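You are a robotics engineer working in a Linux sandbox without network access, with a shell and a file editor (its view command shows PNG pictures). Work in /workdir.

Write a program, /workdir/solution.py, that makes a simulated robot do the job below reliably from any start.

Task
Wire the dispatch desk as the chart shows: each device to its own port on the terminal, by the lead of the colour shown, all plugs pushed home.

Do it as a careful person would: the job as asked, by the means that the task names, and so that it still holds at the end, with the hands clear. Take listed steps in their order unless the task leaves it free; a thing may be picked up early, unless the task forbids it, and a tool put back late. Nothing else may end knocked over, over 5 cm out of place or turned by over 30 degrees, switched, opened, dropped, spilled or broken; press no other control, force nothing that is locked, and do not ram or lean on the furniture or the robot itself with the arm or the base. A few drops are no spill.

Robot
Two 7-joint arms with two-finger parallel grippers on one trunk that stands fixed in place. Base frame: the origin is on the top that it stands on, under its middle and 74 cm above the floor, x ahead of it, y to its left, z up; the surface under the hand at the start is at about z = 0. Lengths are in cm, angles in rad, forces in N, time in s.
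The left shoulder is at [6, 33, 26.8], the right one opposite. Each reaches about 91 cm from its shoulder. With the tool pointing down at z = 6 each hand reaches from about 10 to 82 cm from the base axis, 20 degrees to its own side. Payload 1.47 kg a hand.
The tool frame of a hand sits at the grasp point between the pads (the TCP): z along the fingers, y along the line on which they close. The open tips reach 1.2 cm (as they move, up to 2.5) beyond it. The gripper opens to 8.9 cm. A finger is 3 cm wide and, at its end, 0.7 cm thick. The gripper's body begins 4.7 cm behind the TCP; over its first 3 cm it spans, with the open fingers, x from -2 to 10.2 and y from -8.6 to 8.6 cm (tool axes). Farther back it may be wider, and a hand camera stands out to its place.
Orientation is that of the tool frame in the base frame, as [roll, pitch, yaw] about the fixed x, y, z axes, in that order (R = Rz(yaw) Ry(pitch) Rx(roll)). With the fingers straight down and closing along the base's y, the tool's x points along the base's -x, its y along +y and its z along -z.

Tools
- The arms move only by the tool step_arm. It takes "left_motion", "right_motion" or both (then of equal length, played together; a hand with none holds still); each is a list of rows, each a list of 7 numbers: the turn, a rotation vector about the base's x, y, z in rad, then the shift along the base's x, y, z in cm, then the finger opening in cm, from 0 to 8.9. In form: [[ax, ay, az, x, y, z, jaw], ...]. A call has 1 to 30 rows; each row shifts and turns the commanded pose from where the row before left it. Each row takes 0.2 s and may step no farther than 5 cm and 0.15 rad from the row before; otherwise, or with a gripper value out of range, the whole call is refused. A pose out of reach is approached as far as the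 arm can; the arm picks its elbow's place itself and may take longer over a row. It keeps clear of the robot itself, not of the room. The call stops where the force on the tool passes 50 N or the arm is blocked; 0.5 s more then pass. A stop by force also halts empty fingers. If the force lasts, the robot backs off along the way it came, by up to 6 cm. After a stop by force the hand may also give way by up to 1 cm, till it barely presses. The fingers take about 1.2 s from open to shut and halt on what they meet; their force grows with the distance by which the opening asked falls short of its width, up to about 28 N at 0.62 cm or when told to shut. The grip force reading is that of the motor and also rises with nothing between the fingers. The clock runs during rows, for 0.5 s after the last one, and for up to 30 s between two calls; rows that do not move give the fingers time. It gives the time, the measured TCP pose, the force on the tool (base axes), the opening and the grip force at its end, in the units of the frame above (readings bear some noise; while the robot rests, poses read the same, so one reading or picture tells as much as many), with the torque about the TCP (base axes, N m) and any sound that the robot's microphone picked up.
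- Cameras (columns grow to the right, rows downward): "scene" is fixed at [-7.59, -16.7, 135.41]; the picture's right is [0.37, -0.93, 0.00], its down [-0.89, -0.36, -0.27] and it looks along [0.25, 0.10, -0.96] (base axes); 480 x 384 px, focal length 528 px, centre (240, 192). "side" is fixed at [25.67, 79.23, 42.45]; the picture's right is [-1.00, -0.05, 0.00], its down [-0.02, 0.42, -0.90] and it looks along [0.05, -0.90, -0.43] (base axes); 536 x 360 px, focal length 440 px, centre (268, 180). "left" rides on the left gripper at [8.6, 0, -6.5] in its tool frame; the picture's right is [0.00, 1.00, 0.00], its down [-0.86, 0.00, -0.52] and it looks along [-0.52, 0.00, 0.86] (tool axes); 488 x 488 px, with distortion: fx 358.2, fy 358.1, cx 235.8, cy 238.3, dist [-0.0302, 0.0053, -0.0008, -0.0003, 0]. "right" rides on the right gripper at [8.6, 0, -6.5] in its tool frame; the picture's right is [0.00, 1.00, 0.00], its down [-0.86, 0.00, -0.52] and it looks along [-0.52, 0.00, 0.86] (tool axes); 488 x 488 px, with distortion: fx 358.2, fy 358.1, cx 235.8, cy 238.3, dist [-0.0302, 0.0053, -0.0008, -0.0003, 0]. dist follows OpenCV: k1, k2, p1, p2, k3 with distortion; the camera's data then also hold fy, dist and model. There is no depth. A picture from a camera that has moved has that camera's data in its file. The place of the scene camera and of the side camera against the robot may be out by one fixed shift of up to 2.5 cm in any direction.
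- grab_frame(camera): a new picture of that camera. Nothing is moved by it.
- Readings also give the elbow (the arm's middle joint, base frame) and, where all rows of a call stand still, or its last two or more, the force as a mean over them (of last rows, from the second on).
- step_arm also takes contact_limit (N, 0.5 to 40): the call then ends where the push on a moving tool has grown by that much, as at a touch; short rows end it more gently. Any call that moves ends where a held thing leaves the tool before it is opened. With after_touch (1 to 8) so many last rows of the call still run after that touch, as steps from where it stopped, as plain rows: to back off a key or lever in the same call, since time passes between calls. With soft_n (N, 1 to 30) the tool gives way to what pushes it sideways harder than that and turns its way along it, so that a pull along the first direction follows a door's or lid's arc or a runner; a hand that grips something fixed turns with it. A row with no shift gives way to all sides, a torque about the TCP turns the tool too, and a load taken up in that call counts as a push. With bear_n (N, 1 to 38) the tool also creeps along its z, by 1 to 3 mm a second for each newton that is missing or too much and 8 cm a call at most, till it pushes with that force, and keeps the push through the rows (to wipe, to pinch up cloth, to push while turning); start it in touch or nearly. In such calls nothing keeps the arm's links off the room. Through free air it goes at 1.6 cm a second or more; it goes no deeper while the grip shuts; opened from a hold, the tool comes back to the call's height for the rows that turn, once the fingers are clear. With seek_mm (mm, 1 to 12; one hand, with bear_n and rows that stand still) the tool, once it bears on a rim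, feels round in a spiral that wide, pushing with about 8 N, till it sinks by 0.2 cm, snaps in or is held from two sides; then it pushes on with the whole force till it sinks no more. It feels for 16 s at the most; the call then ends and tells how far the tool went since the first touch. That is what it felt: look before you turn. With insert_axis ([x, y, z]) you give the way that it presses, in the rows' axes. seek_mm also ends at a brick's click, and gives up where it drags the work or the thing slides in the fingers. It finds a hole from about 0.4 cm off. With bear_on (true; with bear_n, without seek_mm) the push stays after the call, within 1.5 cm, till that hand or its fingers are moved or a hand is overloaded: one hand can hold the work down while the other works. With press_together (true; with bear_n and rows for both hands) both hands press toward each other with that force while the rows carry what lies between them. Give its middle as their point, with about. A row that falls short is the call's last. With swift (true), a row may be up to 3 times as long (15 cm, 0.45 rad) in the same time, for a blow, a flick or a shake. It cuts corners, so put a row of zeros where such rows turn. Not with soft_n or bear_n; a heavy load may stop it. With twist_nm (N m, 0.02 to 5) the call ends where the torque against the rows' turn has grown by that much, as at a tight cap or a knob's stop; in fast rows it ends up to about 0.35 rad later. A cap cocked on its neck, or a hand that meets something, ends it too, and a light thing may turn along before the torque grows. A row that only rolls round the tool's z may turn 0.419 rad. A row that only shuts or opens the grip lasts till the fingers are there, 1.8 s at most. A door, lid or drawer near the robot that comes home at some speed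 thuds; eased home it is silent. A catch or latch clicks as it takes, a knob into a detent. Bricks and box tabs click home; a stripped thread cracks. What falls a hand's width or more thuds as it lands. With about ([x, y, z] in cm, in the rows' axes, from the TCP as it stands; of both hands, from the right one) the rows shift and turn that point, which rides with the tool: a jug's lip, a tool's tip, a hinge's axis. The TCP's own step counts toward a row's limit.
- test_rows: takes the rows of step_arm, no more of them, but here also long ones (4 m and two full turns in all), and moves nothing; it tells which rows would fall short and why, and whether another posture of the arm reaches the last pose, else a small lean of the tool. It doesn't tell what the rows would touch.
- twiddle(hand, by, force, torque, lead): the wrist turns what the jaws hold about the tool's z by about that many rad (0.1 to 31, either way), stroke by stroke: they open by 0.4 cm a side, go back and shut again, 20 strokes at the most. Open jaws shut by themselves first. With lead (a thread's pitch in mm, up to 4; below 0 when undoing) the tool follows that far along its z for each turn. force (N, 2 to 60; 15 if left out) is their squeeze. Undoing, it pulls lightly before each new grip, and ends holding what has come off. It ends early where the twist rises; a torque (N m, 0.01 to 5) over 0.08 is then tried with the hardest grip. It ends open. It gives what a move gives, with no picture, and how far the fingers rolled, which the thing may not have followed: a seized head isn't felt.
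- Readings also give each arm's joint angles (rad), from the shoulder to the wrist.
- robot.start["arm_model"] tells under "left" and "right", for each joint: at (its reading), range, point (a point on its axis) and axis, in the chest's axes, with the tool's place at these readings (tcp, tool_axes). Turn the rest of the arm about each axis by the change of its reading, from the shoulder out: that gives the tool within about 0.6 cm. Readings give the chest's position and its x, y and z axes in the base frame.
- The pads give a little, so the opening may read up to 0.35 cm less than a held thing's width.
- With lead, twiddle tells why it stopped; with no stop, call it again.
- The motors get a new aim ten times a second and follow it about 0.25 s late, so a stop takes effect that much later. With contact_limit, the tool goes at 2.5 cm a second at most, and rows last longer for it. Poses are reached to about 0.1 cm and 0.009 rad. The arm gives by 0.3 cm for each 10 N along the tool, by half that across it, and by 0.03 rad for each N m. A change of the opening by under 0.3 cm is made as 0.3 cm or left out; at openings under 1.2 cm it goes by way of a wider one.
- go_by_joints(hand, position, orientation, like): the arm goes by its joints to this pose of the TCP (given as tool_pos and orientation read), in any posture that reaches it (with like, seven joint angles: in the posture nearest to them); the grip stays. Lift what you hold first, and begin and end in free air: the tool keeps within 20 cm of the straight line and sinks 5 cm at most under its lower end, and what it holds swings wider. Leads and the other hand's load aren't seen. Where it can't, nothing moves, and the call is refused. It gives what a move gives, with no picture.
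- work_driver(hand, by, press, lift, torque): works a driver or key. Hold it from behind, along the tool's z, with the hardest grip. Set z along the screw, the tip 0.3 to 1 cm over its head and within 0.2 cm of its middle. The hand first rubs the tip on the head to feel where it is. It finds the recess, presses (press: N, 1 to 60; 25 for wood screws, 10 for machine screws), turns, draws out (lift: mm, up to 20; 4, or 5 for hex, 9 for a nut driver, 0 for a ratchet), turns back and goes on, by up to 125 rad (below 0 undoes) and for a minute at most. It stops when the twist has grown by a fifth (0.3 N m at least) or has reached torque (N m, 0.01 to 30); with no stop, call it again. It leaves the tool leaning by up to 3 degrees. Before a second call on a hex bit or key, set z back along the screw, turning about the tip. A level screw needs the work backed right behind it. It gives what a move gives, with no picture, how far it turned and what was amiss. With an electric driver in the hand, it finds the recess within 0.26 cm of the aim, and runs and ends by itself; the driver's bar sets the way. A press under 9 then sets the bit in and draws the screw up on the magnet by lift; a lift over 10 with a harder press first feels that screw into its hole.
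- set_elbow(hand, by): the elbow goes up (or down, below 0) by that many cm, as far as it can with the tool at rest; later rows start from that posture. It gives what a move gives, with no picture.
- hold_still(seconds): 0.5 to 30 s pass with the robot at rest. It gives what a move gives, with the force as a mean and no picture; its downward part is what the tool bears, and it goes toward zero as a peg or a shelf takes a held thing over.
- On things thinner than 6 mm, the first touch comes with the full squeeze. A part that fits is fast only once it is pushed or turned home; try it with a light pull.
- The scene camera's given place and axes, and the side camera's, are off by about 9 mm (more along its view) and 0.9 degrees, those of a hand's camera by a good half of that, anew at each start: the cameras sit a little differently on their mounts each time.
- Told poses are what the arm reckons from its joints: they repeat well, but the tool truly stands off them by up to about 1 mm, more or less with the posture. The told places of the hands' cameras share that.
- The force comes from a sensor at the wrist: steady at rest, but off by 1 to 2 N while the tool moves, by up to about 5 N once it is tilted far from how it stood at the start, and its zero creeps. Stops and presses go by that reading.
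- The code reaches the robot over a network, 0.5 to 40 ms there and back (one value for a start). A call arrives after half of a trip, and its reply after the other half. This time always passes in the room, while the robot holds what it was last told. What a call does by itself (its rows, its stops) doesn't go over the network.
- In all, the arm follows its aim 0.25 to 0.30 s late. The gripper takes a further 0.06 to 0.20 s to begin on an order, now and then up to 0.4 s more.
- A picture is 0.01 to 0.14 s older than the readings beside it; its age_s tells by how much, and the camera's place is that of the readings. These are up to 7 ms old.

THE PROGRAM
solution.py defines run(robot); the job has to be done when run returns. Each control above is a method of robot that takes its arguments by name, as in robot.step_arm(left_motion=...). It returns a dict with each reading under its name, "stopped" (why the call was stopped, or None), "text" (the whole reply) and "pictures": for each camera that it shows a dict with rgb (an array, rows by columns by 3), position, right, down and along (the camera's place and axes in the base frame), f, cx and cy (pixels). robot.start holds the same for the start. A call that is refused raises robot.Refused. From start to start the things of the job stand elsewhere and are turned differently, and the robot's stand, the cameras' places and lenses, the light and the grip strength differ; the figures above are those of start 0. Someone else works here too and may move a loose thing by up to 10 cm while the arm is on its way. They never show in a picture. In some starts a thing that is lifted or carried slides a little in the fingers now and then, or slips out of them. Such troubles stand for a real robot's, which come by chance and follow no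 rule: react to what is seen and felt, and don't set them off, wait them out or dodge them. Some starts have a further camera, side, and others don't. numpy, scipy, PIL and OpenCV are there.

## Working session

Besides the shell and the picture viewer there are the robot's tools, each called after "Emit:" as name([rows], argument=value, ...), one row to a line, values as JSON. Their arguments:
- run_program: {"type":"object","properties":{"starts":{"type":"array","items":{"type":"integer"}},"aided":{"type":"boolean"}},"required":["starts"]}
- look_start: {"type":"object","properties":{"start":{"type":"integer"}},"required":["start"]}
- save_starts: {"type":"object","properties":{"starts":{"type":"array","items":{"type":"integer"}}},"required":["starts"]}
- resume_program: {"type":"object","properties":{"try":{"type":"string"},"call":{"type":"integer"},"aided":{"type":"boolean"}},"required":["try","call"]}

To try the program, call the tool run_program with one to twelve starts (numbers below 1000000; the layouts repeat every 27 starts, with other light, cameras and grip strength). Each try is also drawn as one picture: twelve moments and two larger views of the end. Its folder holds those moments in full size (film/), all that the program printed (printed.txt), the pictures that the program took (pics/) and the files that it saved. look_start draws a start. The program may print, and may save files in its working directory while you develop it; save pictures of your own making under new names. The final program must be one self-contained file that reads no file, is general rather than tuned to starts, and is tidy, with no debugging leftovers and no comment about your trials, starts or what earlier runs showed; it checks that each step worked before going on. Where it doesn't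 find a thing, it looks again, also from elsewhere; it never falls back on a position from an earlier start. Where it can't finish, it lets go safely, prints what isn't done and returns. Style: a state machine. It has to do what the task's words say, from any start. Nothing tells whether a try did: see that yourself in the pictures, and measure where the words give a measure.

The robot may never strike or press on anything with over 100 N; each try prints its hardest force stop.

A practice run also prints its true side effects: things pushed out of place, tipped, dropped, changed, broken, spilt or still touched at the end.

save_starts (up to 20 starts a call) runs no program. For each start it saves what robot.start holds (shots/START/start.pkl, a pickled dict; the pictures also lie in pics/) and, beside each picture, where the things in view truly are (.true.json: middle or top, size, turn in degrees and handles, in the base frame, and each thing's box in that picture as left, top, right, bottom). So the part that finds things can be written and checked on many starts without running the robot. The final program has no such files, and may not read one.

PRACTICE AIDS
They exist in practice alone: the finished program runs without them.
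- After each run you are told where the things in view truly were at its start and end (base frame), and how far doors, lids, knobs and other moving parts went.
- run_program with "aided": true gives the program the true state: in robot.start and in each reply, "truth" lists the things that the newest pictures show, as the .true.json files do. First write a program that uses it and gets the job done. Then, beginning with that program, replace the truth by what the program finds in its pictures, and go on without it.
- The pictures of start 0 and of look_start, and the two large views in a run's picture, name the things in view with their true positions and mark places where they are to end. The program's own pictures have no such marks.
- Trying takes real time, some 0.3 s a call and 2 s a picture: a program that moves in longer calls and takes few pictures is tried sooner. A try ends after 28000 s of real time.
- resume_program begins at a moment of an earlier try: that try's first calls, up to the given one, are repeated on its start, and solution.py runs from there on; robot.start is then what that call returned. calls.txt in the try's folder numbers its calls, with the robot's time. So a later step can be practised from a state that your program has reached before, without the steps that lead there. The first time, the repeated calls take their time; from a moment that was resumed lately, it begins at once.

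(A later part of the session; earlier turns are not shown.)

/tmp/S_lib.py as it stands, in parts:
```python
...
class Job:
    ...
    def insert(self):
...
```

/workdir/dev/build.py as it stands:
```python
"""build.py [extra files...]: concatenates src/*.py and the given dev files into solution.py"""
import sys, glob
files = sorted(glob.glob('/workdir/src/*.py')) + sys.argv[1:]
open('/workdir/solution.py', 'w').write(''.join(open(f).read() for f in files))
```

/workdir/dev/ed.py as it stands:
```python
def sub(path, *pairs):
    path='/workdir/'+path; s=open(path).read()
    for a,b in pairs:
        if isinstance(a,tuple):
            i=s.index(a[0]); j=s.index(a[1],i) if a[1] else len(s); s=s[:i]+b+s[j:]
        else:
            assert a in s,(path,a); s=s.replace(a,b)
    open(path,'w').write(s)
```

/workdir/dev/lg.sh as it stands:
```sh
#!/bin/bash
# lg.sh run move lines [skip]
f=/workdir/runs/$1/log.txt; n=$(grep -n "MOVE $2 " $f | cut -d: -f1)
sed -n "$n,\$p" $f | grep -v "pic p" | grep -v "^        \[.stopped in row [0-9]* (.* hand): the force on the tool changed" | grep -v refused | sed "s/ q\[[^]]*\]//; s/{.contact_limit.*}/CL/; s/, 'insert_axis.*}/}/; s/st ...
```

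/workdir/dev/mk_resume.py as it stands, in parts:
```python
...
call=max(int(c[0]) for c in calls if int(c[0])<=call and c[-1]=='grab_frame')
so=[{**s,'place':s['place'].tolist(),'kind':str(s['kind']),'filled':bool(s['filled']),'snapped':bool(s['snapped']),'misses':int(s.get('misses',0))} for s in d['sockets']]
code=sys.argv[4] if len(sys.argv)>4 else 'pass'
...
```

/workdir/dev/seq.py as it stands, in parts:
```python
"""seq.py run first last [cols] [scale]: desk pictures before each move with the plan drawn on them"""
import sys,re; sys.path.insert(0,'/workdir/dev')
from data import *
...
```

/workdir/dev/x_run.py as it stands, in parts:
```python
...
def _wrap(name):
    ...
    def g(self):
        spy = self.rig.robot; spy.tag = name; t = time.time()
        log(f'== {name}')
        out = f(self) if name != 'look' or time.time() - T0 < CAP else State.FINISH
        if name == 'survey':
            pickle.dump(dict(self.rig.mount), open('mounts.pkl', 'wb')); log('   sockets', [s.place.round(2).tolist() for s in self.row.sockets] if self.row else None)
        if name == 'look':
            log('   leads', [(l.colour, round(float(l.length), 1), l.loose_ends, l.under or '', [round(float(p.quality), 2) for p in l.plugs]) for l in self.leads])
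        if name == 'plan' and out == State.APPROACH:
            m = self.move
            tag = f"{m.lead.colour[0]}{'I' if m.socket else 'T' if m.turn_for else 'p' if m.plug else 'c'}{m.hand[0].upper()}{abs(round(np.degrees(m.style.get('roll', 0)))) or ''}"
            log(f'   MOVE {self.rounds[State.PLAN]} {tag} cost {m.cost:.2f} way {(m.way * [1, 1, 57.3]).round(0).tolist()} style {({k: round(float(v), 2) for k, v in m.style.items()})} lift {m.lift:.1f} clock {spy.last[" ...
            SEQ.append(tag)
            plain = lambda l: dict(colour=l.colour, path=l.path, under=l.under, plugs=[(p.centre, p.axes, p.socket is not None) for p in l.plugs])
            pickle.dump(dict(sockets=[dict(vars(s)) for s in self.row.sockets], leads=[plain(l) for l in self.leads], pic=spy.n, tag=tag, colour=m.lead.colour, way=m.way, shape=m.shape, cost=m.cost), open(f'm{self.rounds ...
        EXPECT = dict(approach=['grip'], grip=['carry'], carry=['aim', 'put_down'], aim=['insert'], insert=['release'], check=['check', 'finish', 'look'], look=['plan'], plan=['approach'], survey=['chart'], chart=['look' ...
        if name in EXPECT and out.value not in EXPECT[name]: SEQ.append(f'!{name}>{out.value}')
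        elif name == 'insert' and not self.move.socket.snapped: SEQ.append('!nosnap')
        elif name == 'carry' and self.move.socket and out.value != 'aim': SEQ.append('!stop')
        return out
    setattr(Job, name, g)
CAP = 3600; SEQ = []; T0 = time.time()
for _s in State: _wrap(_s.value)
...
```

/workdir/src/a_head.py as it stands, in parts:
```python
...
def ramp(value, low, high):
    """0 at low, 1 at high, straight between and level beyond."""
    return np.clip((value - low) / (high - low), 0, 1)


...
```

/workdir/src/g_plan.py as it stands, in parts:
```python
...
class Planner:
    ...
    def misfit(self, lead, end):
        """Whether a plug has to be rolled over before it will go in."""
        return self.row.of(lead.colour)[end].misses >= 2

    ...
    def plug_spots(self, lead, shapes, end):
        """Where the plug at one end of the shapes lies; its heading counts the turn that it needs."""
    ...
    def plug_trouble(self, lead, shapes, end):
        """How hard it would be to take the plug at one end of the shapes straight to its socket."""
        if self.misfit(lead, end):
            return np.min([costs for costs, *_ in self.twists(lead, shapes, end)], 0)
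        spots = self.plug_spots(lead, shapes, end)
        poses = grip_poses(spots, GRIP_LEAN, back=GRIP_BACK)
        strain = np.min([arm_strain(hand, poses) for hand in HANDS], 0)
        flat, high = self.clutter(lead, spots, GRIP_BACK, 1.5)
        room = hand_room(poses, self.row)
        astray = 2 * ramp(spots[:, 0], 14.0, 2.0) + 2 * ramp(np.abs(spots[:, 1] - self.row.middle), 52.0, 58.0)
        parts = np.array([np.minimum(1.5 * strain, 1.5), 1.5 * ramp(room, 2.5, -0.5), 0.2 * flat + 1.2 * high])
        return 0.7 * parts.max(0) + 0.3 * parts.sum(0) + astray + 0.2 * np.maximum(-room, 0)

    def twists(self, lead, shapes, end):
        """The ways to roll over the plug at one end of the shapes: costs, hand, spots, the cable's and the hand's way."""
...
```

```bash
cd /workdir; cat > /tmp/e1.py <<'EOF'
import sys; sys.path.insert(0,'/workdir/dev')
from ed import sub
sub('/workdir/src/g_plan.py',
("""        if self.misfit(lead, end):
            return np.min([costs for costs, *_ in self.twists(lead, shapes, end)], 0)
        spots = self.plug_spots(lead, shapes, end)
""","""        spots = self.plug_spots(lead, shapes, end)
        astray = 2 * ramp(spots[:, 0], 14.0, 2.0) + 2 * ramp(np.abs(spots[:, 1] - self.row.middle), 52.0, 58.0)
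        if self.misfit(lead, end):
            return astray + np.min([costs for costs, *_ in self.twists(lead, shapes, end)], 0).clip(max=2.0)
"""),
("""        astray = 2 * ramp(spots[:, 0], 14.0, 2.0) + 2 * ramp(np.abs(spots[:, 1] - self.row.middle), 52.0, 58.0)
        parts =""","""        parts ="""))
EOF
python3 /tmp/e1.py; sed -i "s/so=\[{\*\*s,'place'/so=[{**{k:v for k,v in s.items() if k!='turn'},'place'/" dev/mk_resume.py
python3 dev/mk_resume.py 014_start30 14 5 "for s in job.row.of('red'): s.misses = 2"; python3 dev/seq.py 014_start30 12 15 2 0.2; grep MOVE runs/014_start30/log.txt | cut -c1-40 | tr '\n' ';'
```

```text
resume at call 369
   MOVE 2 yIR cost -0.69 way [[21.0, 9.0;   MOVE 3 rpL cost -3.26 way [[30.0, 13.;   MOVE 4 rpL cost -1.15 way [[30.0, 30.;   MOVE 5 gIL cost 0.12 way [[15.0, 3.0,;   MOVE 6 yIL cost 1.09 way [[28.0, -6.0;   MOVE 7 rIR cost 0.93 way [[30.0, 5.0,;   MOVE 8 wpR cost -0.88 way [[13.0, -46;   MOVE 9 rcR cost -0.17 way [[24.0, -1.;   MOVE 10 bpR cost -0.56 way [[36.0, 26;   MOVE 11 gIR cost 0.23 way [[16.0, -8.;   MOVE 12 bIR cost 0.59 way [[31.0, -19;   MOVE 13 rIL cost 0.87 way [[28.0, -4.;   MOVE 14 rcR cost -1.22 way [[26.0, -7;   MOVE 15 wIL cost 0.99 way [[26.0, -13;   MOVE 16 rIL cost 0.40 way [[24.0, -4.;   MOVE 18 wpR cost -0.97 way [[22.0, -3;   MOVE 19 wIR cost -0.32 way [[27.0, -2;   MOVE 20 wIR cost 0.37 way [[33.0, -31;   MOVE 21 wIR cost 0.56 way [[33.0, -30;   MOVE 22 wIL cost 0.65 way [[33.0, -30;   MOVE 23 bIL cost 0.98 way [[31.0, -21;   MOVE 24 bpL cost -0.69 way [[31.0, -2;   MOVE 25 bpR cost -2.08 way [[19.0, -2;   MOVE 26 bpL cost -0.66 way [[19.0, -2;   MOVE 27 bIR cost 1.71 way [[18.0, -22;Traceback (most recent call last):
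  File "/tmp/e1.py", line 3, in <module>
    sub('/workdir/src/g_plan.py',
    ~~~^^^^^^^^^^^^^^^^^^^^^^^^^^
    ("""        if self.misfit(lead, end):
    ^^^^^^^^^^^^^^^^^^^^^^^^^^^^^^^^^^^^^^
    ...<7 lines>...
    ("""        astray = 2 * ramp(spots[:, 0], 14.0, 2.0) + 2 * ramp(np.abs(spots[:, 1] - self.row.middle), 52.0, 58.0)
    ^^^^^^^^^^^^^^^^^^^^^^^^^^^^^^^^^^^^^^^^^^^^^^^^^^^^^^^^^^^^^^^^^^^^^^^^^^^^^^^^^^^^^^^^^^^^^^^^^^^^^^^^^^^^^^^^^^^
            parts =""","""        parts ="""))
            ^^^^^^^^^^^^^^^^^^^^^^^^^^^^^^^^^^
  File "/workdir/dev/ed.py", line 2, in sub
    path='/workdir/'+path; s=open(path).read()
                             ~~~~^^^^^^
FileNotFoundError: [Errno 2] No such file or directory: '/workdir//workdir/src/g_plan.py'
```

View /workdir/dev/v/m.png

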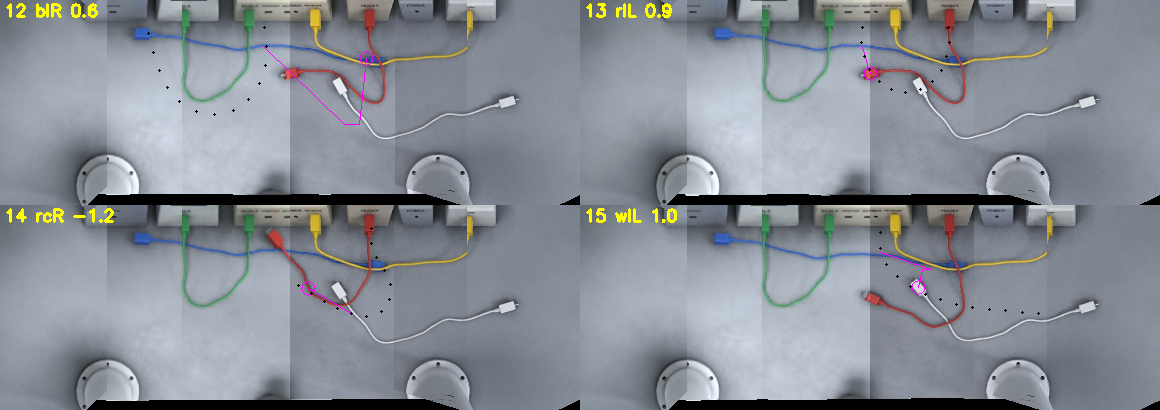

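```bash
cd /workdir; sed -i "s#'/workdir/src/g_plan.py'#'src/g_plan.py'#" /tmp/e1.py; python3 /tmp/e1.py; python3 dev/mk_resume.py 014_start30 14 3 "for s in job.row.of('red'): s.misses = 2"; bash dev/lg.sh 014_start30 13 30
```

```text
resume at call 369
MOVE 13 rIL cost 0.87 way [[28.0, -4.0, 103.0], [30.0, -3.0, 69.0], [32.0, -3.0, 34.0], [34.0, -2.0, 0.0]]
== approach
#337 [555.5] l [28.48, -4.8, 9.79] h103.1 l12.0 r-0.1 F[0.0, -0.8, -0.2] w2.63 
fit red q0.91 [28.3  -3.42  0.55] d [ 0.27 -0.12 -0.18] [ 1.28 -2.59 -1.51]
== grip
#339 [559.1] l [28.5, -4.53, 2.74] h101.5 l12.0 r-0.1 F[0.0, -0.7, 0.0] w2.63 CL
#340 [560.4] l [28.51, -4.54, 2.74] h101.5 l12.0 r-0.1 F[0.1, -0.7, 0.1] w1.58 
#341 [561.4] l [28.5, -4.54, 2.74] h101.5 l12.0 r-0.1 F[0.1, -0.6, 0.1] w1.58 
== carry
#342 [566.9] l [32.41, -2.0, 7.77] h0.1 l12.1 r0.0 F[0.1, -0.7, -0.6] w1.58 CL
== aim
#343 [568.6] l [32.58, -1.98, 5.66] h0.0 l7.0 r0.0 F[0.2, -0.4, -0.3] w1.58 CL
fit red q0.95 [33.72 -2.03  3.42] d [ 0.17 -0.   -0.03] [-0.09 -1.22  0.38]
== insert
#345 [570.4] l [35.21, -2.0, 5.64] h0.1 l5.6 r-0.1 F[-0.2, -0.3, -0.6] w1.58 CL
#346 [587.5] l [35.86, -2.72, 4.75] h-0.4 l5.4 r1.8 F[-7.5, -1.1, 2.1] w1.58 {'bear_n': 25, 'seek_mm': 5}
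['the left tool went since the first touch: [0.01, -0.65, -0.86]']
#347 [594.0] l [37.32, -2.76, 4.04] h-1.6 l2.8 r2.7 F[-38.9, 1.4, 2.7] w1.58 CL
== release
#348 [595.1] l [37.39, -3.06, 4.02] h-0.8 l2.5 r2.6 F[-36.1, -5.0, -0.5] w2.3 
#349 [595.9] l [37.39, -3.06, 4.02] h-0.8 l2.5 r2.5 F[-36.0, -5.0, -0.5] w2.3 
#350 [598.4] l [39.67, -2.48, 11.52] h0.1 l5.3 r1.8 F[0.0, -0.4, -0.2] w2.41 
== check
#351 [600.3] l [39.88, -2.5, 25.11] h0.1 l5.3 r1.8 F[0.0, -0.4, -0.1] w2.41 
#352 [602.3] go_by_jointsl [21.96, 52.05, 37.97] h69.9 l0.1 r0.0 F[0.2, -0.2, -0.4] w2.41 {'hand': 'left', 'position': [22.0, 52.0, 38.0], '
#353 [605.0] go_by_jointsr [35.03, -2.09, 25.02] h-0.2 l0.1 r0.1 F[-0.1, 0.4, 0.2] w8.89 {'hand': 'right', 'position': [35.00695834757559, -
#354 [606.9] r [35.01, -2.02, 16.03] h-0.2 l0.1 r0.1 F[0.1, 0.3, 0.9] w6.48 
fit red q0.12 [38.   -2.02  3.35] d [ 0.49 -0.    0.02] [ 0.1  -0.18 -0.93]
#356 [608.0] r [32.95, 0.04, 16.02] h0.1 l8.0 r0.2 F[0.3, -0.2, -0.1] w6.48 
fit red q0.09 [38.13 -2.01  3.36] d [ 0.63 -0.    0.03] [ 0.04 -0.44 -0.25]
```

Emit:
resume_program(try="014_start30", call=369)

```text
start 30: the program ran to its end; ended at 742 s after 86 calls; force stops 0; side effects: none; picture: runs/019_start30/film.png
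truly, at the start (base frame, cm): blue lead middle [32.5, 3.3, 0.3]; blue plug middle [35.9, 26.5, 0.8], turned -8.0 degrees; blue plug middle [29.1, -19.9, 0.8], turned 172.0 degrees; green lead middle [15.1, -14.8, 0.3]; green plug middle [15.3, 3.0, 0.8], turned -1.0 degrees; green plug middle [14.8, -32.7, 0.8], turned 179.0 degrees; red lead middle [26.0, 27.8, 0.3]; red plug middle [26.9, 45.7, 0.8], turned -3.0 degrees; red plug middle [25.1, 9.9, 0.8], turned 177.0 degrees; white lead middle [20.3, -22.7, 0.3]; white plug middle [25.9, -4.0, 0.8], turned -18.0 degrees; white plug middle [14.0, -41.1, 0.8], turned 155.0 degrees; yellow lead middle [22.1, 28.5, 0.3]; yellow plug middle [23.0, 48.2, 0.8], turned -2.0 degrees; yellow plug middle [21.3, 8.9, 0.8], turned 178.0 degrees; wiring chart middle [62.8, -1.8, 13.3], turned -87.0 degrees
truly, at the end (base frame, cm): blue lead middle [20.7, 10.0, 0.3]; blue plug middle [33.1, 24.7, 0.8], turned -67.0 degrees; blue plug middle [26.9, -8.9, 0.8], turned -133.0 degrees; green lead middle [28.1, 12.0, 1.8]; green plug middle [37.4, 17.0, 3.4], turned -90.0 degrees; green plug middle [37.4, 5.2, 3.5], turned -90.0 degrees; red lead middle [27.8, -11.1, 1.5]; red plug middle [35.9, -0.1, 0.8], turned -56.0 degrees; red plug middle [37.4, -18.9, 3.3], turned -92.0 degrees; white lead middle [19.7, -28.1, 0.3]; white plug middle [24.3, -10.2, 0.8], turned -22.0 degrees; white plug middle [22.7, -46.8, 0.8], turned -162.0 degrees; yellow lead middle [31.1, -24.1, 2.1]; yellow plug middle [37.6, -9.3, 3.4], turned -88.0 degrees; yellow plug middle [37.6, -39.4, 3.4], turned -92.0 degrees
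Not done: no plug is home in the sockets for blue at y = 31, blue at y = 2, red at y = -2, white at y = -6, white at y = -29
bIR !grip>release bpL bcR !plan>finish clock 742 real 2160
```

```bash
cd /workdir; python3 dev/mk_resume.py 014_start30 14 4 "
for s in job.row.of('red'): s.misses = 2
_m = Planner.moves
Planner.moves = lambda s, _m=_m: [m for m in _m(s) if m.lead.colour == 'red']
"; grep -c "" runs/019_start30/log.txt; grep MOVE runs/019_start30/log.txt | cut -c1-220; bash dev/lg.sh 019_start30 1 14
```

```text
resume at call 369
129
   MOVE 1 bIR cost -2.78 way [[31.0, -21.0, -97.0], [18.0, -19.0, -97.0], [18.0, -14.0, -58.0], [34.0, 2.0, 0.0]] style {'lean': 0.21, 'floor': 0.45, 'back': 0.6} lift 5.0 clock 635.4 real 1649 call 14
   MOVE 2 bpL cost -2.16 way [[31.0, -21.0, -89.0], [21.0, -21.0, -60.0]] style {'roll': 0.0, 'floor': 0.45} lift 4.1 clock 661.8 real 1733 call 35
   MOVE 3 bcR cost -5.87 way [[31.0, 3.0, -93.0], [16.0, 11.0, -93.0]] style {'roll': 0.0, 'floor': 0.08} lift 4.0 clock 702.4 real 1963 call 61
MOVE 1 bIR cost -2.78 way [[31.0, -21.0, -97.0], [18.0, -19.0, -97.0], [18.0, -14.0, -58.0], [34.0, 2.0, 0.0]]
== approach
#15 [637.0] r [30.66, -19.91, 10.12] h-96.9 l12.0 r-0.1 F[-0.1, 0.7, 0.9] w2.56 
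fit blue q0.72 [ 30.63 -20.6    0.88] d [-0.43 -0.    0.03] [ 0.38  1.66 -0.34]
== grip
#17 [640.4] r [30.86, -19.5, 4.75] h-97.0 l11.8 r0.4 F[1.0, 0.4, 2.3] w2.56 CL STOP14 touch
== release
#18 [641.1] r [30.86, -19.5, 4.76] h-96.9 l11.9 r0.3 F[1.2, 0.5, 2.3] w2.56 
#19 [641.8] r [30.86, -19.5, 4.76] h-96.9 l11.9 r0.3 F[1.2, 0.5, 2.4] w2.56 
#20 [643.7] r [30.75, -19.5, 11.71] h-96.9 l11.9 r0.2 F[-0.3, 0.9, 0.4] w2.56 
== look
#21 [645.3] r [30.76, -19.53, 24.93] h-96.9 l12.0 r0.1 F[-0.2, 1.0, 0.7] w8.86 
#22 [647.8] go_by_jointsr [24.98, -16.55, 27.03] h-0.1 l-19.9 r0.1 F[-0.2, 0.5, 0.7] w8.86 {'hand': 'right', 'position': [25.00695834757559,
#23 [650.0] go_by_jointsl [24.94, 9.36, 26.98] h0.0 l-19.9 r0.0 F[-0.1, -0.5, -0.4] w8.89 {'hand': 'left', 'position': [25.00695834757559, 9
```

Emit:
resume_program(try="014_start30", call=369)

```text
start 30: the program ran to its end; ended at 764 s after 93 calls; force stops 0; side effects: none; picture: runs/020_start30/film.png
truly, at the start (base frame, cm): blue lead middle [32.5, 3.3, 0.3]; blue plug middle [35.9, 26.5, 0.8], turned -8.0 degrees; blue plug middle [29.1, -19.9, 0.8], turned 172.0 degrees; green lead middle [15.1, -14.8, 0.3]; green plug middle [15.3, 3.0, 0.8], turned -1.0 degrees; green plug middle [14.8, -32.7, 0.8], turned 179.0 degrees; red lead middle [26.0, 27.8, 0.3]; red plug middle [26.9, 45.7, 0.8], turned -3.0 degrees; red plug middle [25.1, 9.9, 0.8], turned 177.0 degrees; white lead middle [20.3, -22.7, 0.3]; white plug middle [25.9, -4.0, 0.8], turned -18.0 degrees; white plug middle [14.0, -41.1, 0.8], turned 155.0 degrees; yellow lead middle [22.1, 28.5, 0.3]; yellow plug middle [23.0, 48.2, 0.8], turned -2.0 degrees; yellow plug middle [21.3, 8.9, 0.8], turned 178.0 degrees;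 wiring chart middle [62.8, -1.8, 13.3], turned -87.0 degrees
truly, at the end (base frame, cm): blue lead middle [33.6, 2.7, 0.3]; blue plug middle [36.1, 26.1, 0.8], turned -3.0 degrees; blue plug middle [30.7, -20.5, 0.8], turned 172.0 degrees; green lead middle [28.1, 12.0, 1.8]; green plug middle [37.4, 17.0, 3.4], turned -90.0 degrees; green plug middle [37.4, 5.2, 3.5], turned -90.0 degrees; red lead middle [28.3, -10.8, 2.4]; red plug middle [37.4, -2.0, 3.4], turned -91.0 degrees; red plug middle [37.4, -19.0, 3.4], turned -91.0 degrees; white lead middle [19.5, -28.3, 0.3]; white plug middle [26.3, -12.3, 0.8], turned -48.0 degrees; white plug middle [22.7, -46.8, 0.8], turned -162.0 degrees; yellow lead middle [31.5, -24.2, 2.4]; yellow plug middle [37.7, -9.2, 3.4], turned -90.0 degrees; yellow plug middle [37.6, -39.4, 3.4], turned -91.0 degrees
Not done: no plug is home in the sockets for blue at y = 31, blue at y = 2, white at y = -6, white at y = -29
rTL6 !carry>turn rcR rIL !plan>finish clock 764 real 406
```

```bash
cd /workdir; W=170 bash dev/lg.sh 020_start30 1 18; echo; W=170 bash dev/lg.sh 020_start30 3 18; python3 dev/seq.py 020_start30 1 3 1 0.1
```

```text
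MOVE 1 rTL6 cost -1.30 way [[26.0, -7.0, 36.0], [26.0, -7.0, 36.0]]
== approach
#15 [637.9] l [26.4, -7.46, 9.53] h36.1 l0.2 r5.8 F[0.3, -0.3, -0.1] w2.56 
== grip
#17 [641.7] l [26.43, -7.53, 2.65] h36.1 l0.1 r5.8 F[-0.5, 0.2, 2.3] w2.52 CL
#18 [642.5] l [26.47, -7.57, 2.64] h36.1 l0.0 r5.8 F[-0.1, -0.2, 4.2] w2.56 
#19 [643.9] l [26.41, -7.53, 2.48] h36.1 l0.0 r5.8 F[1.0, -1.7, 1.8] w0.29 
#20 [644.8] l [26.41, -7.52, 2.48] h36.1 l0.0 r5.8 F[1.0, -1.5, 1.8] w0.29 
== carry
#21 [647.7] l [26.43, -7.5, 7.51] h36.1 l-0.0 r5.9 F[0.3, -0.5, -0.3] w0.29 CL
== turn
#22 [652.2] l [25.15, -5.8, 2.8] h35.6 l0.4 r-53.9 F[0.0, -0.3, -0.2] w0.29 CL
#23 [653.3] l [25.15, -5.8, 2.79] h35.6 l0.4 r-53.9 F[0.1, -0.3, -0.1] w1.48 
#24 [654.2] l [25.14, -5.8, 2.79] h35.6 l0.4 r-53.9 F[0.0, -0.2, -0.2] w1.48 
#25 [658.0] l [24.26, -4.5, 10.98] h35.9 l-0.2 r-0.0 F[0.0, -0.6, -0.1] w1.48 
== look
#26 [659.4] l [24.15, -4.43, 24.89] h36.1 l0.0 r-0.0 F[-0.3, -0.5, -0.3] w8.89 
#27 [662.3] go_by_jointsl [24.98, 9.39, 27.0] h0.1 l-19.9 r-0.1 F[0.2, -0.6, -0.4] w8.89 {'hand': 'left', 'position': [25.00695834757559, 9.451811055592433, 27.0], 'like'

MOVE 3 rIL cost 0.59 way [[24.0, -4.0, 68.0], [27.0, -3.0, 46.0], [30.0, -3.0, 23.0], [34.0, -2.0, 0.0]]
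== approach
#66 [715.3] l [23.73, -4.7, 9.81] h68.4 l11.9 r0.1 F[0.2, -0.7, 0.3] w2.56 
fit red q1.00 [24.21 -3.71  0.85] d [ 0.04 -0.08  0.11] [ 0.83  1.7  -0.47]
== grip
#68 [718.9] l [23.83, -4.79, 2.78] h68.0 l11.9 r0.2 F[0.2, -0.8, 0.2] w2.56 CL
#69 [720.2] l [23.83, -4.79, 2.78] h68.0 l11.9 r0.2 F[0.1, -0.7, 0.4] w1.69 
#70 [721.1] l [23.83, -4.79, 2.78] h68.0 l11.9 r0.2 F[0.1, -0.7, 0.2] w1.69 
== carry
#71 [727.7] l [32.42, -2.05, 7.75] h0.1 l12.1 r0.2 F[0.1, -0.6, -0.2] w1.73 CL
== aim
#72 [729.6] l [32.3, -2.11, 5.24] h-0.3 l13.2 r-0.1 F[0.4, -0.5, -0.1] w1.73 CL
fit red q1.00 [33.67 -2.22  3.25] d [ 0.17 -0.   -0.14] [-0.08 -1.74 -0.66]
== insert
#74 [731.4] l [35.01, -2.11, 5.45] h-0.3 l11.7 r0.1 F[0.5, -0.6, -0.1] w1.73 CL
#75 [740.9] l [36.2, -1.92, 5.86] h-0.6 l2.6 r0.1 F[-0.2, -1.9, -2.0] w1.73 {'bear_n': 25, 'seek_mm': 5} STOP5 it sank and bears again, or is held from two sides; the com
['the left tool went since the first touch: [0.71, 0.11, 0.5]', 'STOP5 it sank and bears again, or is held from two sides; the commanded pose is now the measured one']
#76 [747.0] l [37.16, -1.96, 5.35] h-1.2 l-0.1 r1.3 F[0.1, -1.3, -0.2] w1.73 CL STOP28 touch
```

View /workdir/dev/v/m.png

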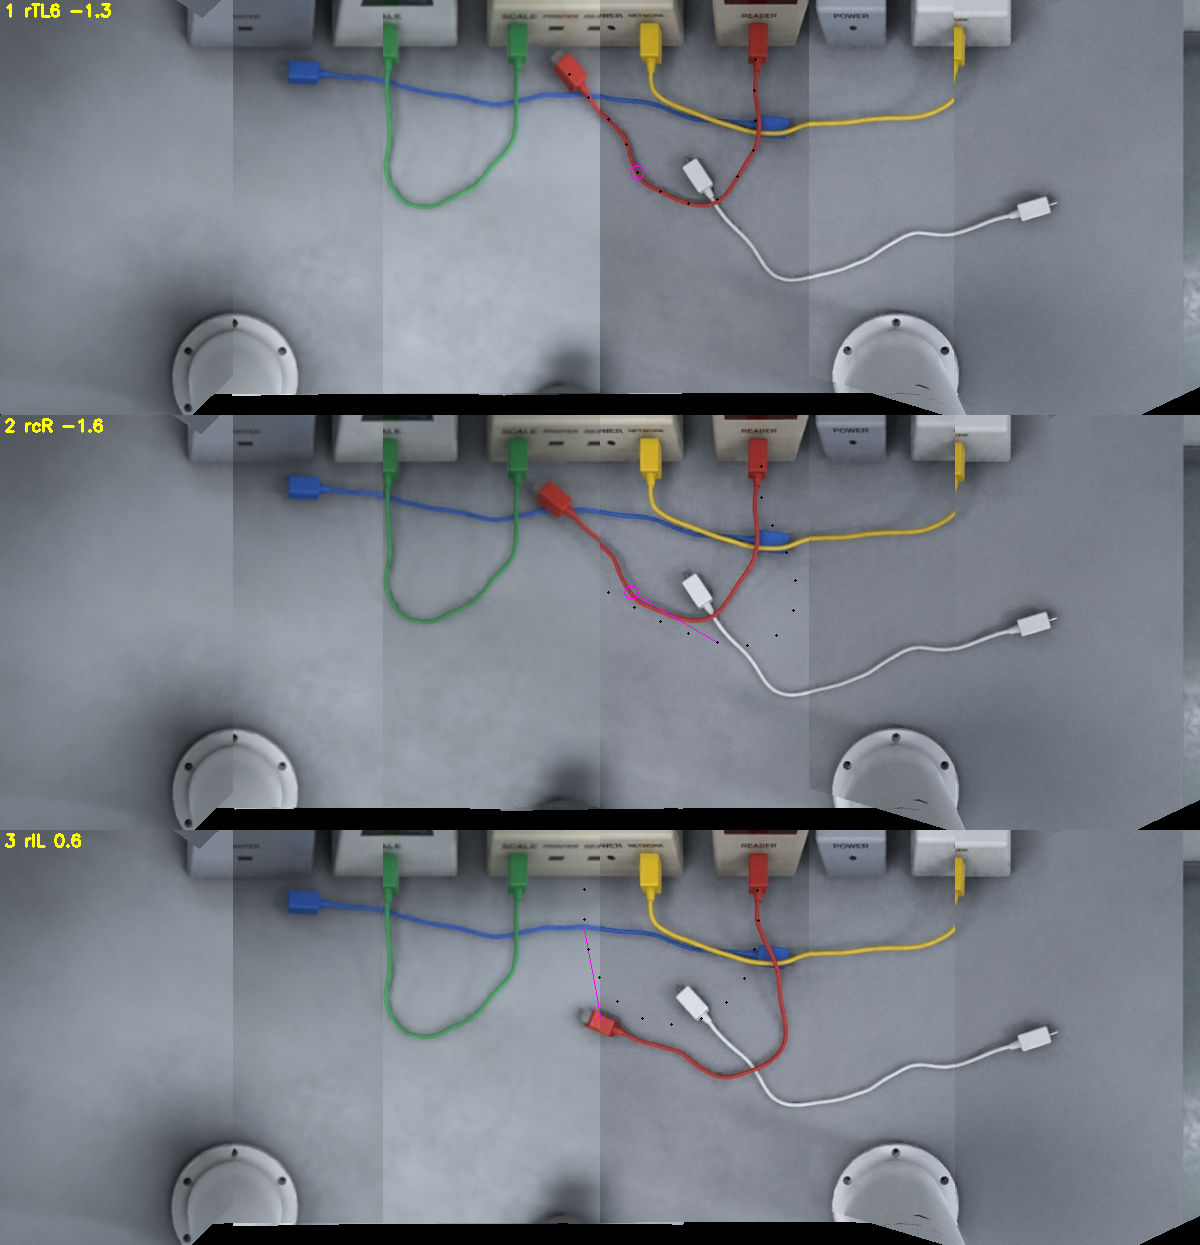

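```bash
cd /workdir; sed -i "s/carry=\['aim', 'put_down'\]/carry=['aim', 'put_down', 'turn']/; s/^CAP = 3600/CAP = 5400/" dev/x_log.py; python3 dev/build.py dev/x_log.py dev/x_run.py; mkdir -p dev/src_021; cp src/*.py dev/src_021/; python3 -c "import ast;ast.parse(open('solution.py').read())"
```

```text
(no output)
```

Emit:
run_program(starts=[18,19,20,21,22,23,24,25])

```text
start 18: the program ran to its end; ended at 1004 s after 543 calls; force stops 0; side effects: none; picture: runs/021_start18/film.png
truly, at the start (base frame, cm): blue lead middle [27.9, -1.4, 0.5]; blue plug middle [28.7, 22.0, 0.8], turned -2.0 degrees; blue plug middle [26.7, -24.7, 0.8], turned 178.0 degrees; green lead middle [17.5, -24.6, 0.3]; green plug middle [14.7, -6.8, 0.8], turned 9.0 degrees; green plug middle [20.3, -42.3, 0.8], turned -171.0 degrees; red lead middle [27.7, 9.6, 0.3]; red plug middle [23.3, 26.5, 0.8], turned 4.0 degrees; red plug middle [33.9, -7.0, 0.8], turned -164.0 degrees; white lead middle [28.6, -17.5, 0.3]; white plug middle [24.0, 1.4, 0.8], turned 14.0 degrees; white plug middle [31.3, -36.5, 0.8], turned -176.0 degrees; yellow lead middle [27.9, 29.3, 0.3]; yellow plug middle [23.1, 48.4, 0.8], turned 14.0 degrees; yellow plug middle [32.8, 10.3, 0.8], turned -166.0 degrees; wiring chart middle [62.9, -3.5, 13.3], turned -91.0 degrees
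truly, at the end (base frame, cm): blue lead middle [24.5, -1.2, 0.4]; blue plug middle [22.9, 12.7, 1.0], turned -28.0 degrees; blue plug middle [23.5, -11.7, 0.8], turned 127.0 degrees; green lead middle [17.5, -24.6, 0.3]; green plug middle [14.7, -6.8, 0.8], turned 9.0 degrees; green plug middle [20.3, -42.3, 0.8], turned -171.0 degrees; red lead middle [21.4, 13.5, 0.3]; red plug middle [21.3, 31.5, 0.8], turned 0.0 degrees; red plug middle [24.6, -3.7, 0.9], turned -140.0 degrees; white lead middle [29.4, -16.3, 1.6]; white plug middle [37.4, -5.6, 3.5], turned -89.0 degrees; white plug middle [37.5, -29.0, 3.4], turned -91.0 degrees; yellow lead middle [31.5, -24.3, 2.6]; yellow plug middle [37.6, -9.2, 3.4], turned -90.0 degrees; yellow plug middle [37.7, -39.4, 3.4], turned -91.0 degrees
Not done: no plug is home in the sockets for blue at y = 31, green at y = 17, green at y = 5, blue at y = 2, red at y = -2, red at y = -19
ypR16 rpR16 wIR ypR wIL !insert>aim !insert>aim !insert>put_down wcR bcR rpL16 wIL !approach>look yIR !insert>aim !insert>aim yIL !insert>aim wIR !insert>aim !insert>aim !insert>put_down wIL !insert>aim !insert>aim !insert>put_down wIR bIL !insert>aim !insert>aim !insert>put_down bcR bcR !look>finish clock 1004 real 3726

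start 19: the program ran to its end; ended at 891 s after 524 calls; force stops 0; side effects: none; picture: runs/021_start19/film.png
truly, at the start (base frame, cm): blue lead middle [30.3, -13.0, 0.3]; blue plug middle [32.0, 10.4, 0.8], turned -4.0 degrees; blue plug middle [28.7, -36.4, 0.8], turned 176.0 degrees; green lead middle [16.0, -18.3, 0.3]; green plug middle [12.1, -0.8, 0.8], turned 13.0 degrees; green plug middle [20.0, -35.8, 0.8], turned -167.0 degrees; red lead middle [28.0, 28.7, 0.3]; red plug middle [31.7, 46.2, 0.8], turned -12.0 degrees; red plug middle [24.2, 11.1, 0.8], turned 168.0 degrees; white lead middle [25.7, -27.1, 0.3]; white plug middle [22.8, -7.9, 0.8], turned 17.0 degrees; white plug middle [24.7, -46.4, 0.8], turned 173.0 degrees; yellow lead middle [16.8, 23.0, 0.3]; yellow plug middle [17.4, 42.6, 0.8], turned -2.0 degrees; yellow plug middle [16.1, 3.3, 0.8], turned 178.0 degrees; wiring chart middle [63.2, -0.6, 13.3], turned -91.0 degrees
truly, at the end (base frame, cm): blue lead middle [27.5, 16.4, 1.4]; blue plug middle [37.4, 31.5, 3.4], turned -90.0 degrees; blue plug middle [37.4, 1.6, 3.4], turned -91.0 degrees; green lead middle [28.1, 12.1, 1.8]; green plug middle [37.4, 17.1, 3.4], turned -91.0 degrees; green plug middle [37.4, 5.2, 3.4], turned -90.0 degrees; red lead middle [28.6, -9.5, 1.7]; red plug middle [37.4, -1.9, 3.4], turned -93.0 degrees; red plug middle [37.4, -19.0, 3.4], turned -91.0 degrees; white lead middle [30.3, -14.4, 1.8]; white plug middle [37.4, -5.5, 3.3], turned -91.0 degrees; white plug middle [37.4, -28.9, 3.4], turned -93.0 degrees; yellow lead middle [31.4, -24.2, 2.7]; yellow plug middle [37.7, -9.2, 3.4], turned -90.0 degrees; yellow plug middle [37.5, -39.4, 3.4], turned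 -91.0 degrees
All plugs are home.
gpR16 bcR wIL wcR rIR wIR bpR bpL bIL rcR bcR bIR rIL gIL gIR yIR yIL clock 890 real 2581

start 20: the program ran to its end; ended at 959 s after 587 calls; force stops 1, the hardest at 50 N; side effects: desk green lead a on the floor; desk green lead b on the floor; picture: runs/021_start20/film.png
truly, at the start (base frame, cm): blue lead middle [36.0, -18.9, 0.3]; blue plug middle [36.0, 4.5, 0.8], turned 0.0 degrees; blue plug middle [36.0, -42.4, 0.8], turned 180.0 degrees; green lead middle [26.2, -43.7, 0.3]; green plug middle [20.4, -26.7, 0.8], turned 19.0 degrees; green plug middle [32.0, -60.7, 0.8], turned -161.0 degrees; red lead middle [32.3, -1.0, 0.3]; red plug middle [30.0, 16.8, 0.8], turned 9.0 degrees; red plug middle [33.6, -18.9, 0.8], turned -179.0 degrees; white lead middle [32.9, -42.8, 0.3]; white plug middle [26.2, -24.5, 0.8], turned 20.0 degrees; white plug middle [39.5, -61.1, 0.8], turned -160.0 degrees; yellow lead middle [12.3, 2.5, 0.3]; yellow plug middle [10.2, 22.0, 0.8], turned 6.0 degrees; yellow plug middle [14.3, -17.0, 0.8], turned -174.0 degrees; wiring chart middle [63.9, -13.2, 13.3], turned -91.0 degrees
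truly, at the end (base frame, cm): blue lead middle [27.6, 7.0, 1.4]; blue plug middle [37.4, 21.5, 3.4], turned -90.0 degrees; blue plug middle [37.4, -8.4, 3.4], turned -90.0 degrees; green lead middle [17.2, -69.3, -61.5]; green plug middle [18.7, -72.9, -71.6], turned -47.0 degrees; green plug middle [17.8, -63.8, -70.1], turned -135.0 degrees; red lead middle [28.5, -19.8, 1.8]; red plug middle [37.4, -12.0, 3.4], turned -90.0 degrees; red plug middle [37.4, -29.0, 3.4], turned -91.0 degrees; white lead middle [28.9, -26.8, 1.6]; white plug middle [37.5, -15.6, 3.4], turned -90.0 degrees; white plug middle [37.4, -39.0, 3.4], turned -91.0 degrees; yellow lead middle [31.3, -34.3, 2.8]; yellow plug middle [37.6, -19.2, 3.5], turned -89.0 degrees; yellow plug middle [37.6, -49.5, 3.4], turned -91.0 degrees
Not done: no plug is home in the sockets for green at y = 7, green at y = -5
rcR bpL28 bIL wIL wIR bIL rIR rIL !plan>plan gpR16 gpR yIR !plan>plan !plan>plan ypR yIL gpR16 gpR !approach>look gcR gcR gpR16 gpR !look>look !look>look !plan>finish clock 958 real 2499

start 21: the program ran to its end; ended at 1007 s after 600 calls; force stops 1, the hardest at 50 N; side effects: none; picture: runs/021_start21/film.png
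truly, at the start (base frame, cm): blue lead middle [31.1, 13.2, 0.4]; blue plug middle [30.2, 36.6, 0.8], turned 2.0 degrees; blue plug middle [35.1, -9.8, 0.9], turned -158.0 degrees; green lead middle [32.3, -16.1, 0.3]; green plug middle [33.4, 1.8, 0.8], turned -2.0 degrees; green plug middle [31.2, -34.1, 0.8], turned 177.0 degrees; red lead middle [30.2, 33.2, 0.3]; red plug middle [25.8, 50.5, 0.8], turned 15.0 degrees; red plug middle [34.9, 15.9, 0.8], turned -165.0 degrees; white lead middle [20.8, -23.0, 0.3]; white plug middle [25.2, -4.0, 0.8], turned -13.0 degrees; white plug middle [16.4, -42.0, 0.8], turned 167.0 degrees; yellow lead middle [18.3, 25.8, 0.3]; yellow plug middle [19.8, 45.4, 0.8], turned -5.0 degrees; yellow plug middle [16.7, 6.3, 0.8], turned 175.0 degrees; wiring chart middle [63.8, 3.7, 13.3], turned -90.0 degrees
truly, at the end (base frame, cm): blue lead middle [27.7, 20.9, 1.3]; blue plug middle [37.4, 36.5, 3.4], turned -89.0 degrees; blue plug middle [37.4, 6.6, 3.4], turned -90.0 degrees; green lead middle [28.1, 17.0, 1.8]; green plug middle [37.4, 22.0, 3.4], turned -90.0 degrees; green plug middle [37.4, 10.2, 3.5], turned -91.0 degrees; red lead middle [28.6, -4.8, 1.8]; red plug middle [37.4, 3.0, 3.5], turned -90.0 degrees; red plug middle [37.4, -14.0, 3.4], turned -89.0 degrees; white lead middle [30.5, -13.3, 1.5]; white plug middle [37.4, -0.6, 3.4], turned -90.0 degrees; white plug middle [37.5, -24.0, 3.4], turned -90.0 degrees; yellow lead middle [31.6, -19.2, 2.3]; yellow plug middle [37.6, -4.2, 3.4], turned -90.0 degrees; yellow plug middle [37.6, -34.4, 3.4], turned -91.0 degrees
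All plugs are home.
bcR rpR28 gpR bcR wIL gpR gpR16 wIR !grip>release wcR bIL wIR gpR16 bIR yIR yIL rIR !carry>release rIR rIL gIL gIR clock 1007 real 2890

start 22: the program ran to its end; ended at 1419 s after 967 calls; force stops 0; side effects: desk yellow lead a on the floor; desk yellow lead b on the floor; picture: runs/021_start22/film.png
truly, at the start (base frame, cm): blue lead middle [35.5, 22.2, 0.3]; blue plug middle [35.8, 45.7, 0.8], turned -1.0 degrees; blue plug middle [35.1, -1.2, 0.8], turned 179.0 degrees; green lead middle [11.4, -1.5, 0.3]; green plug middle [14.6, 16.2, 0.8], turned -10.0 degrees; green plug middle [8.2, -19.1, 0.8], turned 170.0 degrees; red lead middle [22.9, 45.0, 0.4]; red plug middle [29.4, 61.7, 0.8], turned -22.0 degrees; red plug middle [16.5, 28.2, 0.8], turned 159.0 degrees; white lead middle [24.9, -5.8, 0.3]; white plug middle [24.6, 13.7, 0.8], turned 1.0 degrees; white plug middle [25.3, -25.3, 0.8], turned -179.0 degrees; yellow lead middle [29.2, 51.7, 0.3]; yellow plug middle [25.8, 71.0, 0.8], turned 10.0 degrees; yellow plug middle [32.6, 32.3, 0.8], turned -170.0 degrees; wiring chart middle [63.9, 17.5, 13.3], turned -89.0 degrees
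truly, at the end (base frame, cm): blue lead middle [27.6, 36.8, 1.3]; blue plug middle [37.4, 51.5, 3.4], turned -89.0 degrees; blue plug middle [37.4, 21.6, 3.4], turned -90.0 degrees; green lead middle [28.1, 32.1, 1.6]; green plug middle [37.4, 37.0, 3.4], turned -90.0 degrees; green plug middle [37.4, 25.2, 3.3], turned -91.0 degrees; red lead middle [17.8, 71.8, -1.3]; red plug middle [18.5, 80.6, -12.7], turned -97.0 degrees; red plug middle [17.0, 55.0, 0.9], turned -65.0 degrees; white lead middle [28.9, 3.0, 1.6]; white plug middle [37.5, 14.4, 3.4], turned -90.0 degrees; white plug middle [37.4, -9.1, 3.4], turned -89.0 degrees; yellow lead middle [26.8, 89.8, -73.2]; yellow plug middle [25.1, 80.8, -72.5], turned 5.0 degrees; yellow plug middle [20.6, 83.9, -73.0], turned -172.0 degrees
Not done: no plug is home in the sockets for red at y = 18, yellow at y = 11, red at y = 1, yellow at y = -19
bpL28 bpL bpL wIL wIR !plan>plan ypL bIR bIL !insert>aim !plan>plan ycL !plan>plan rpL gIL gIR !nosnap !check>press !press>check !check>press !press>check ycL ycL ycL ycL ypL rpL !look>look !look>look rpL16 !look>look !look>look rcL !grip>release !look>look !look>look rcL !look>look !look>look rcL !look>look !look>look rpL16 !approach>look !look>look !look>look rcL !look>look !look>look rcL !grip>release !look>look !look>look rcL !look>look !look>look rpL16 !look>finish clock 1419 real 3639

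start 23: the program ran to its end; ended at 1229 s after 767 calls; force stops 1, the hardest at 50 N; side effects: none; picture: runs/021_start23/film.png
truly, at the start (base frame, cm): blue lead middle [30.3, -11.8, 0.4]; blue plug middle [29.9, 11.5, 0.8], turned 2.0 degrees; blue plug middle [29.3, -35.0, 0.8], turned 176.0 degrees; green lead middle [34.8, -16.6, 0.3]; green plug middle [33.0, 1.2, 0.8], turned 5.0 degrees; green plug middle [37.5, -34.4, 0.8], turned -169.0 degrees; red lead middle [27.7, 28.8, 0.3]; red plug middle [31.3, 46.4, 0.8], turned -12.0 degrees; red plug middle [24.1, 11.2, 0.8], turned 168.0 degrees; white lead middle [31.8, -28.1, 0.3]; white plug middle [27.6, -9.4, 0.8], turned 4.0 degrees; white plug middle [36.1, -46.7, 0.8], turned -170.0 degrees; yellow lead middle [19.3, 19.3, 0.3]; yellow plug middle [14.6, 38.4, 0.8], turned 14.0 degrees; yellow plug middle [24.0, 0.2, 0.8], turned -166.0 degrees; wiring chart middle [62.9, -0.6, 13.3], turned -85.0 degrees
truly, at the end (base frame, cm): blue lead middle [27.4, 16.4, 2.0]; blue plug middle [37.4, 31.5, 3.4], turned -89.0 degrees; blue plug middle [37.4, 1.7, 3.4], turned -91.0 degrees; green lead middle [28.3, 9.3, 1.6]; green plug middle [37.4, 16.9, 3.4], turned -87.0 degrees; green plug middle [37.4, 5.2, 3.4], turned -89.0 degrees; red lead middle [24.5, 33.6, 0.3]; red plug middle [22.5, 51.4, 0.8], turned 13.0 degrees; red plug middle [24.0, 15.8, 0.8], turned 174.0 degrees; white lead middle [30.2, -15.9, 1.4]; white plug middle [37.3, -5.6, 3.4], turned -90.0 degrees; white plug middle [37.5, -29.0, 3.4], turned -90.0 degrees; yellow lead middle [17.7, -22.6, 0.6]; yellow plug middle [27.4, -11.6, 1.1], turned 31.0 degrees; yellow plug middle [26.3, -24.3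, 0.9], turned 103.0 degrees
Not done: no plug is home in the sockets for red at y = -2, yellow at y = -9, red at y = -19, yellow at y = -40
wpR28 gpR16 bpR gcR gIL bpR16 bpR16 bpL22 bpR16 bpR16 bpR16 rpL gIL bpR16 bpL bpR16 bIL ycL ycL bIR ycR wIL !plan>plan wcR wIR yIR !insert>put_down !plan>plan ypR yIL !aim>put_down !look>finish clock 1229 real 3752

start 24: the program ran to its end; ended at 694 s after 399 calls; force stops 1, the hardest at 53 N; side effects: none; picture: runs/021_start24/film.png
truly, at the start (base frame, cm): blue lead middle [32.5, 0.1, 0.3]; blue plug middle [30.4, 23.5, 0.8], turned 5.0 degrees; blue plug middle [34.7, -23.2, 0.8], turned -175.0 degrees; green lead middle [16.3, -14.5, 0.3]; green plug middle [16.6, 3.4, 0.8], turned -1.0 degrees; green plug middle [16.1, -32.5, 0.8], turned 179.0 degrees; red lead middle [21.7, 13.7, 0.8]; red plug middle [23.0, 31.7, 0.8], turned -3.0 degrees; red plug middle [21.1, -4.1, 0.8], turned 177.0 degrees; white lead middle [30.4, -20.4, 0.3]; white plug middle [27.1, -1.2, 0.8], turned 10.0 degrees; white plug middle [33.6, -39.6, 0.8], turned -170.0 degrees; yellow lead middle [24.6, 22.3, 0.3]; yellow plug middle [27.3, 41.7, 0.8], turned -8.0 degrees; yellow plug middle [21.8, 2.8, 0.8], turned 172.0 degrees; wiring chart middle [63.3, -3.0, 13.3], turned -94.0 degrees
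truly, at the end (base frame, cm): blue lead middle [27.7, 16.8, 1.4]; blue plug middle [37.4, 31.5, 3.4], turned -90.0 degrees; blue plug middle [37.4, 1.6, 3.4], turned -90.0 degrees; green lead middle [28.1, 11.9, 1.7]; green plug middle [37.4, 17.0, 3.4], turned -90.0 degrees; green plug middle [37.4, 5.2, 3.4], turned -90.0 degrees; red lead middle [28.7, -10.4, 1.9]; red plug middle [37.4, -2.0, 3.4], turned -90.0 degrees; red plug middle [37.4, -19.0, 3.4], turned -91.0 degrees; white lead middle [28.9, -16.9, 1.7]; white plug middle [37.5, -5.6, 3.4], turned -90.0 degrees; white plug middle [37.4, -29.0, 3.5], turned -90.0 degrees; yellow lead middle [31.3, -24.1, 3.2]; yellow plug middle [37.7, -9.2, 3.4], turned -90.0 degrees; yellow plug middle [37.6, -39.4, 3.4], turned -91.0 degrees
All plugs are home.
wpR16 bIL bIR wIL wIL rIR rcR rIL gIL gIR yIR yIL clock 694 real 2085

start 25: the program ran to its end; ended at 1060 s after 685 calls; force stops 1, the hardest at 50 N; side effects: none; picture: runs/021_start25/film.png
truly, at the start (base frame, cm): blue lead middle [34.6, -4.4, 0.3]; blue plug middle [34.9, 19.1, 0.8], turned -1.0 degrees; blue plug middle [34.3, -27.8, 0.8], turned 179.0 degrees; green lead middle [14.4, -25.3, 0.3]; green plug middle [12.0, -7.5, 0.8], turned 7.0 degrees; green plug middle [16.7, -43.1, 0.8], turned -173.0 degrees; red lead middle [20.6, 8.3, 0.3]; red plug middle [23.7, 25.9, 0.8], turned -10.0 degrees; red plug middle [17.5, -9.4, 0.8], turned 170.0 degrees; white lead middle [26.4, -23.9, 0.3]; white plug middle [22.1, -4.9, 0.8], turned 13.0 degrees; white plug middle [30.7, -42.9, 0.8], turned -167.0 degrees; yellow lead middle [31.4, 18.6, 0.3]; yellow plug middle [35.6, 37.8, 0.8], turned -13.0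 degrees; yellow plug middle [27.1, -0.5, 0.8], turned 167.0 degrees; wiring chart middle [64.4, -1.5, 13.3], turned -89.0 degrees
truly, at the end (base frame, cm): blue lead middle [27.8, 17.2, 1.5]; blue plug middle [37.4, 31.5, 3.4], turned -91.0 degrees; blue plug middle [37.4, 1.6, 3.5], turned -90.0 degrees; green lead middle [28.1, 12.0, 1.8]; green plug middle [37.4, 17.0, 3.4], turned -91.0 degrees; green plug middle [37.4, 5.2, 3.5], turned -90.0 degrees; red lead middle [28.6, -9.7, 1.9]; red plug middle [37.4, -2.0, 3.5], turned -90.0 degrees; red plug middle [37.4, -19.0, 3.4], turned -91.0 degrees; white lead middle [29.4, -16.3, 1.8]; white plug middle [37.4, -5.6, 3.4], turned -90.0 degrees; white plug middle [37.5, -29.0, 3.4], turned -90.0 degrees; yellow lead middle [31.5, -24.3, 2.4]; yellow plug middle [37.6, -9.2, 3.4], turned -89.0 degrees; yellow plug middle [37.6, -39.4, 3.4], turned -91.0 degrees
All plugs are home.
!survey>survey bpL22 bpR22 bpR16 bpR16 bpR16 bpR22 wpR yIR yIL gpR wpR rpR bpR16 bIL bIR gIL gIR wIL !insert>aim !plan>plan wcR wIR rIR rIL clock 1060 real 2718
```

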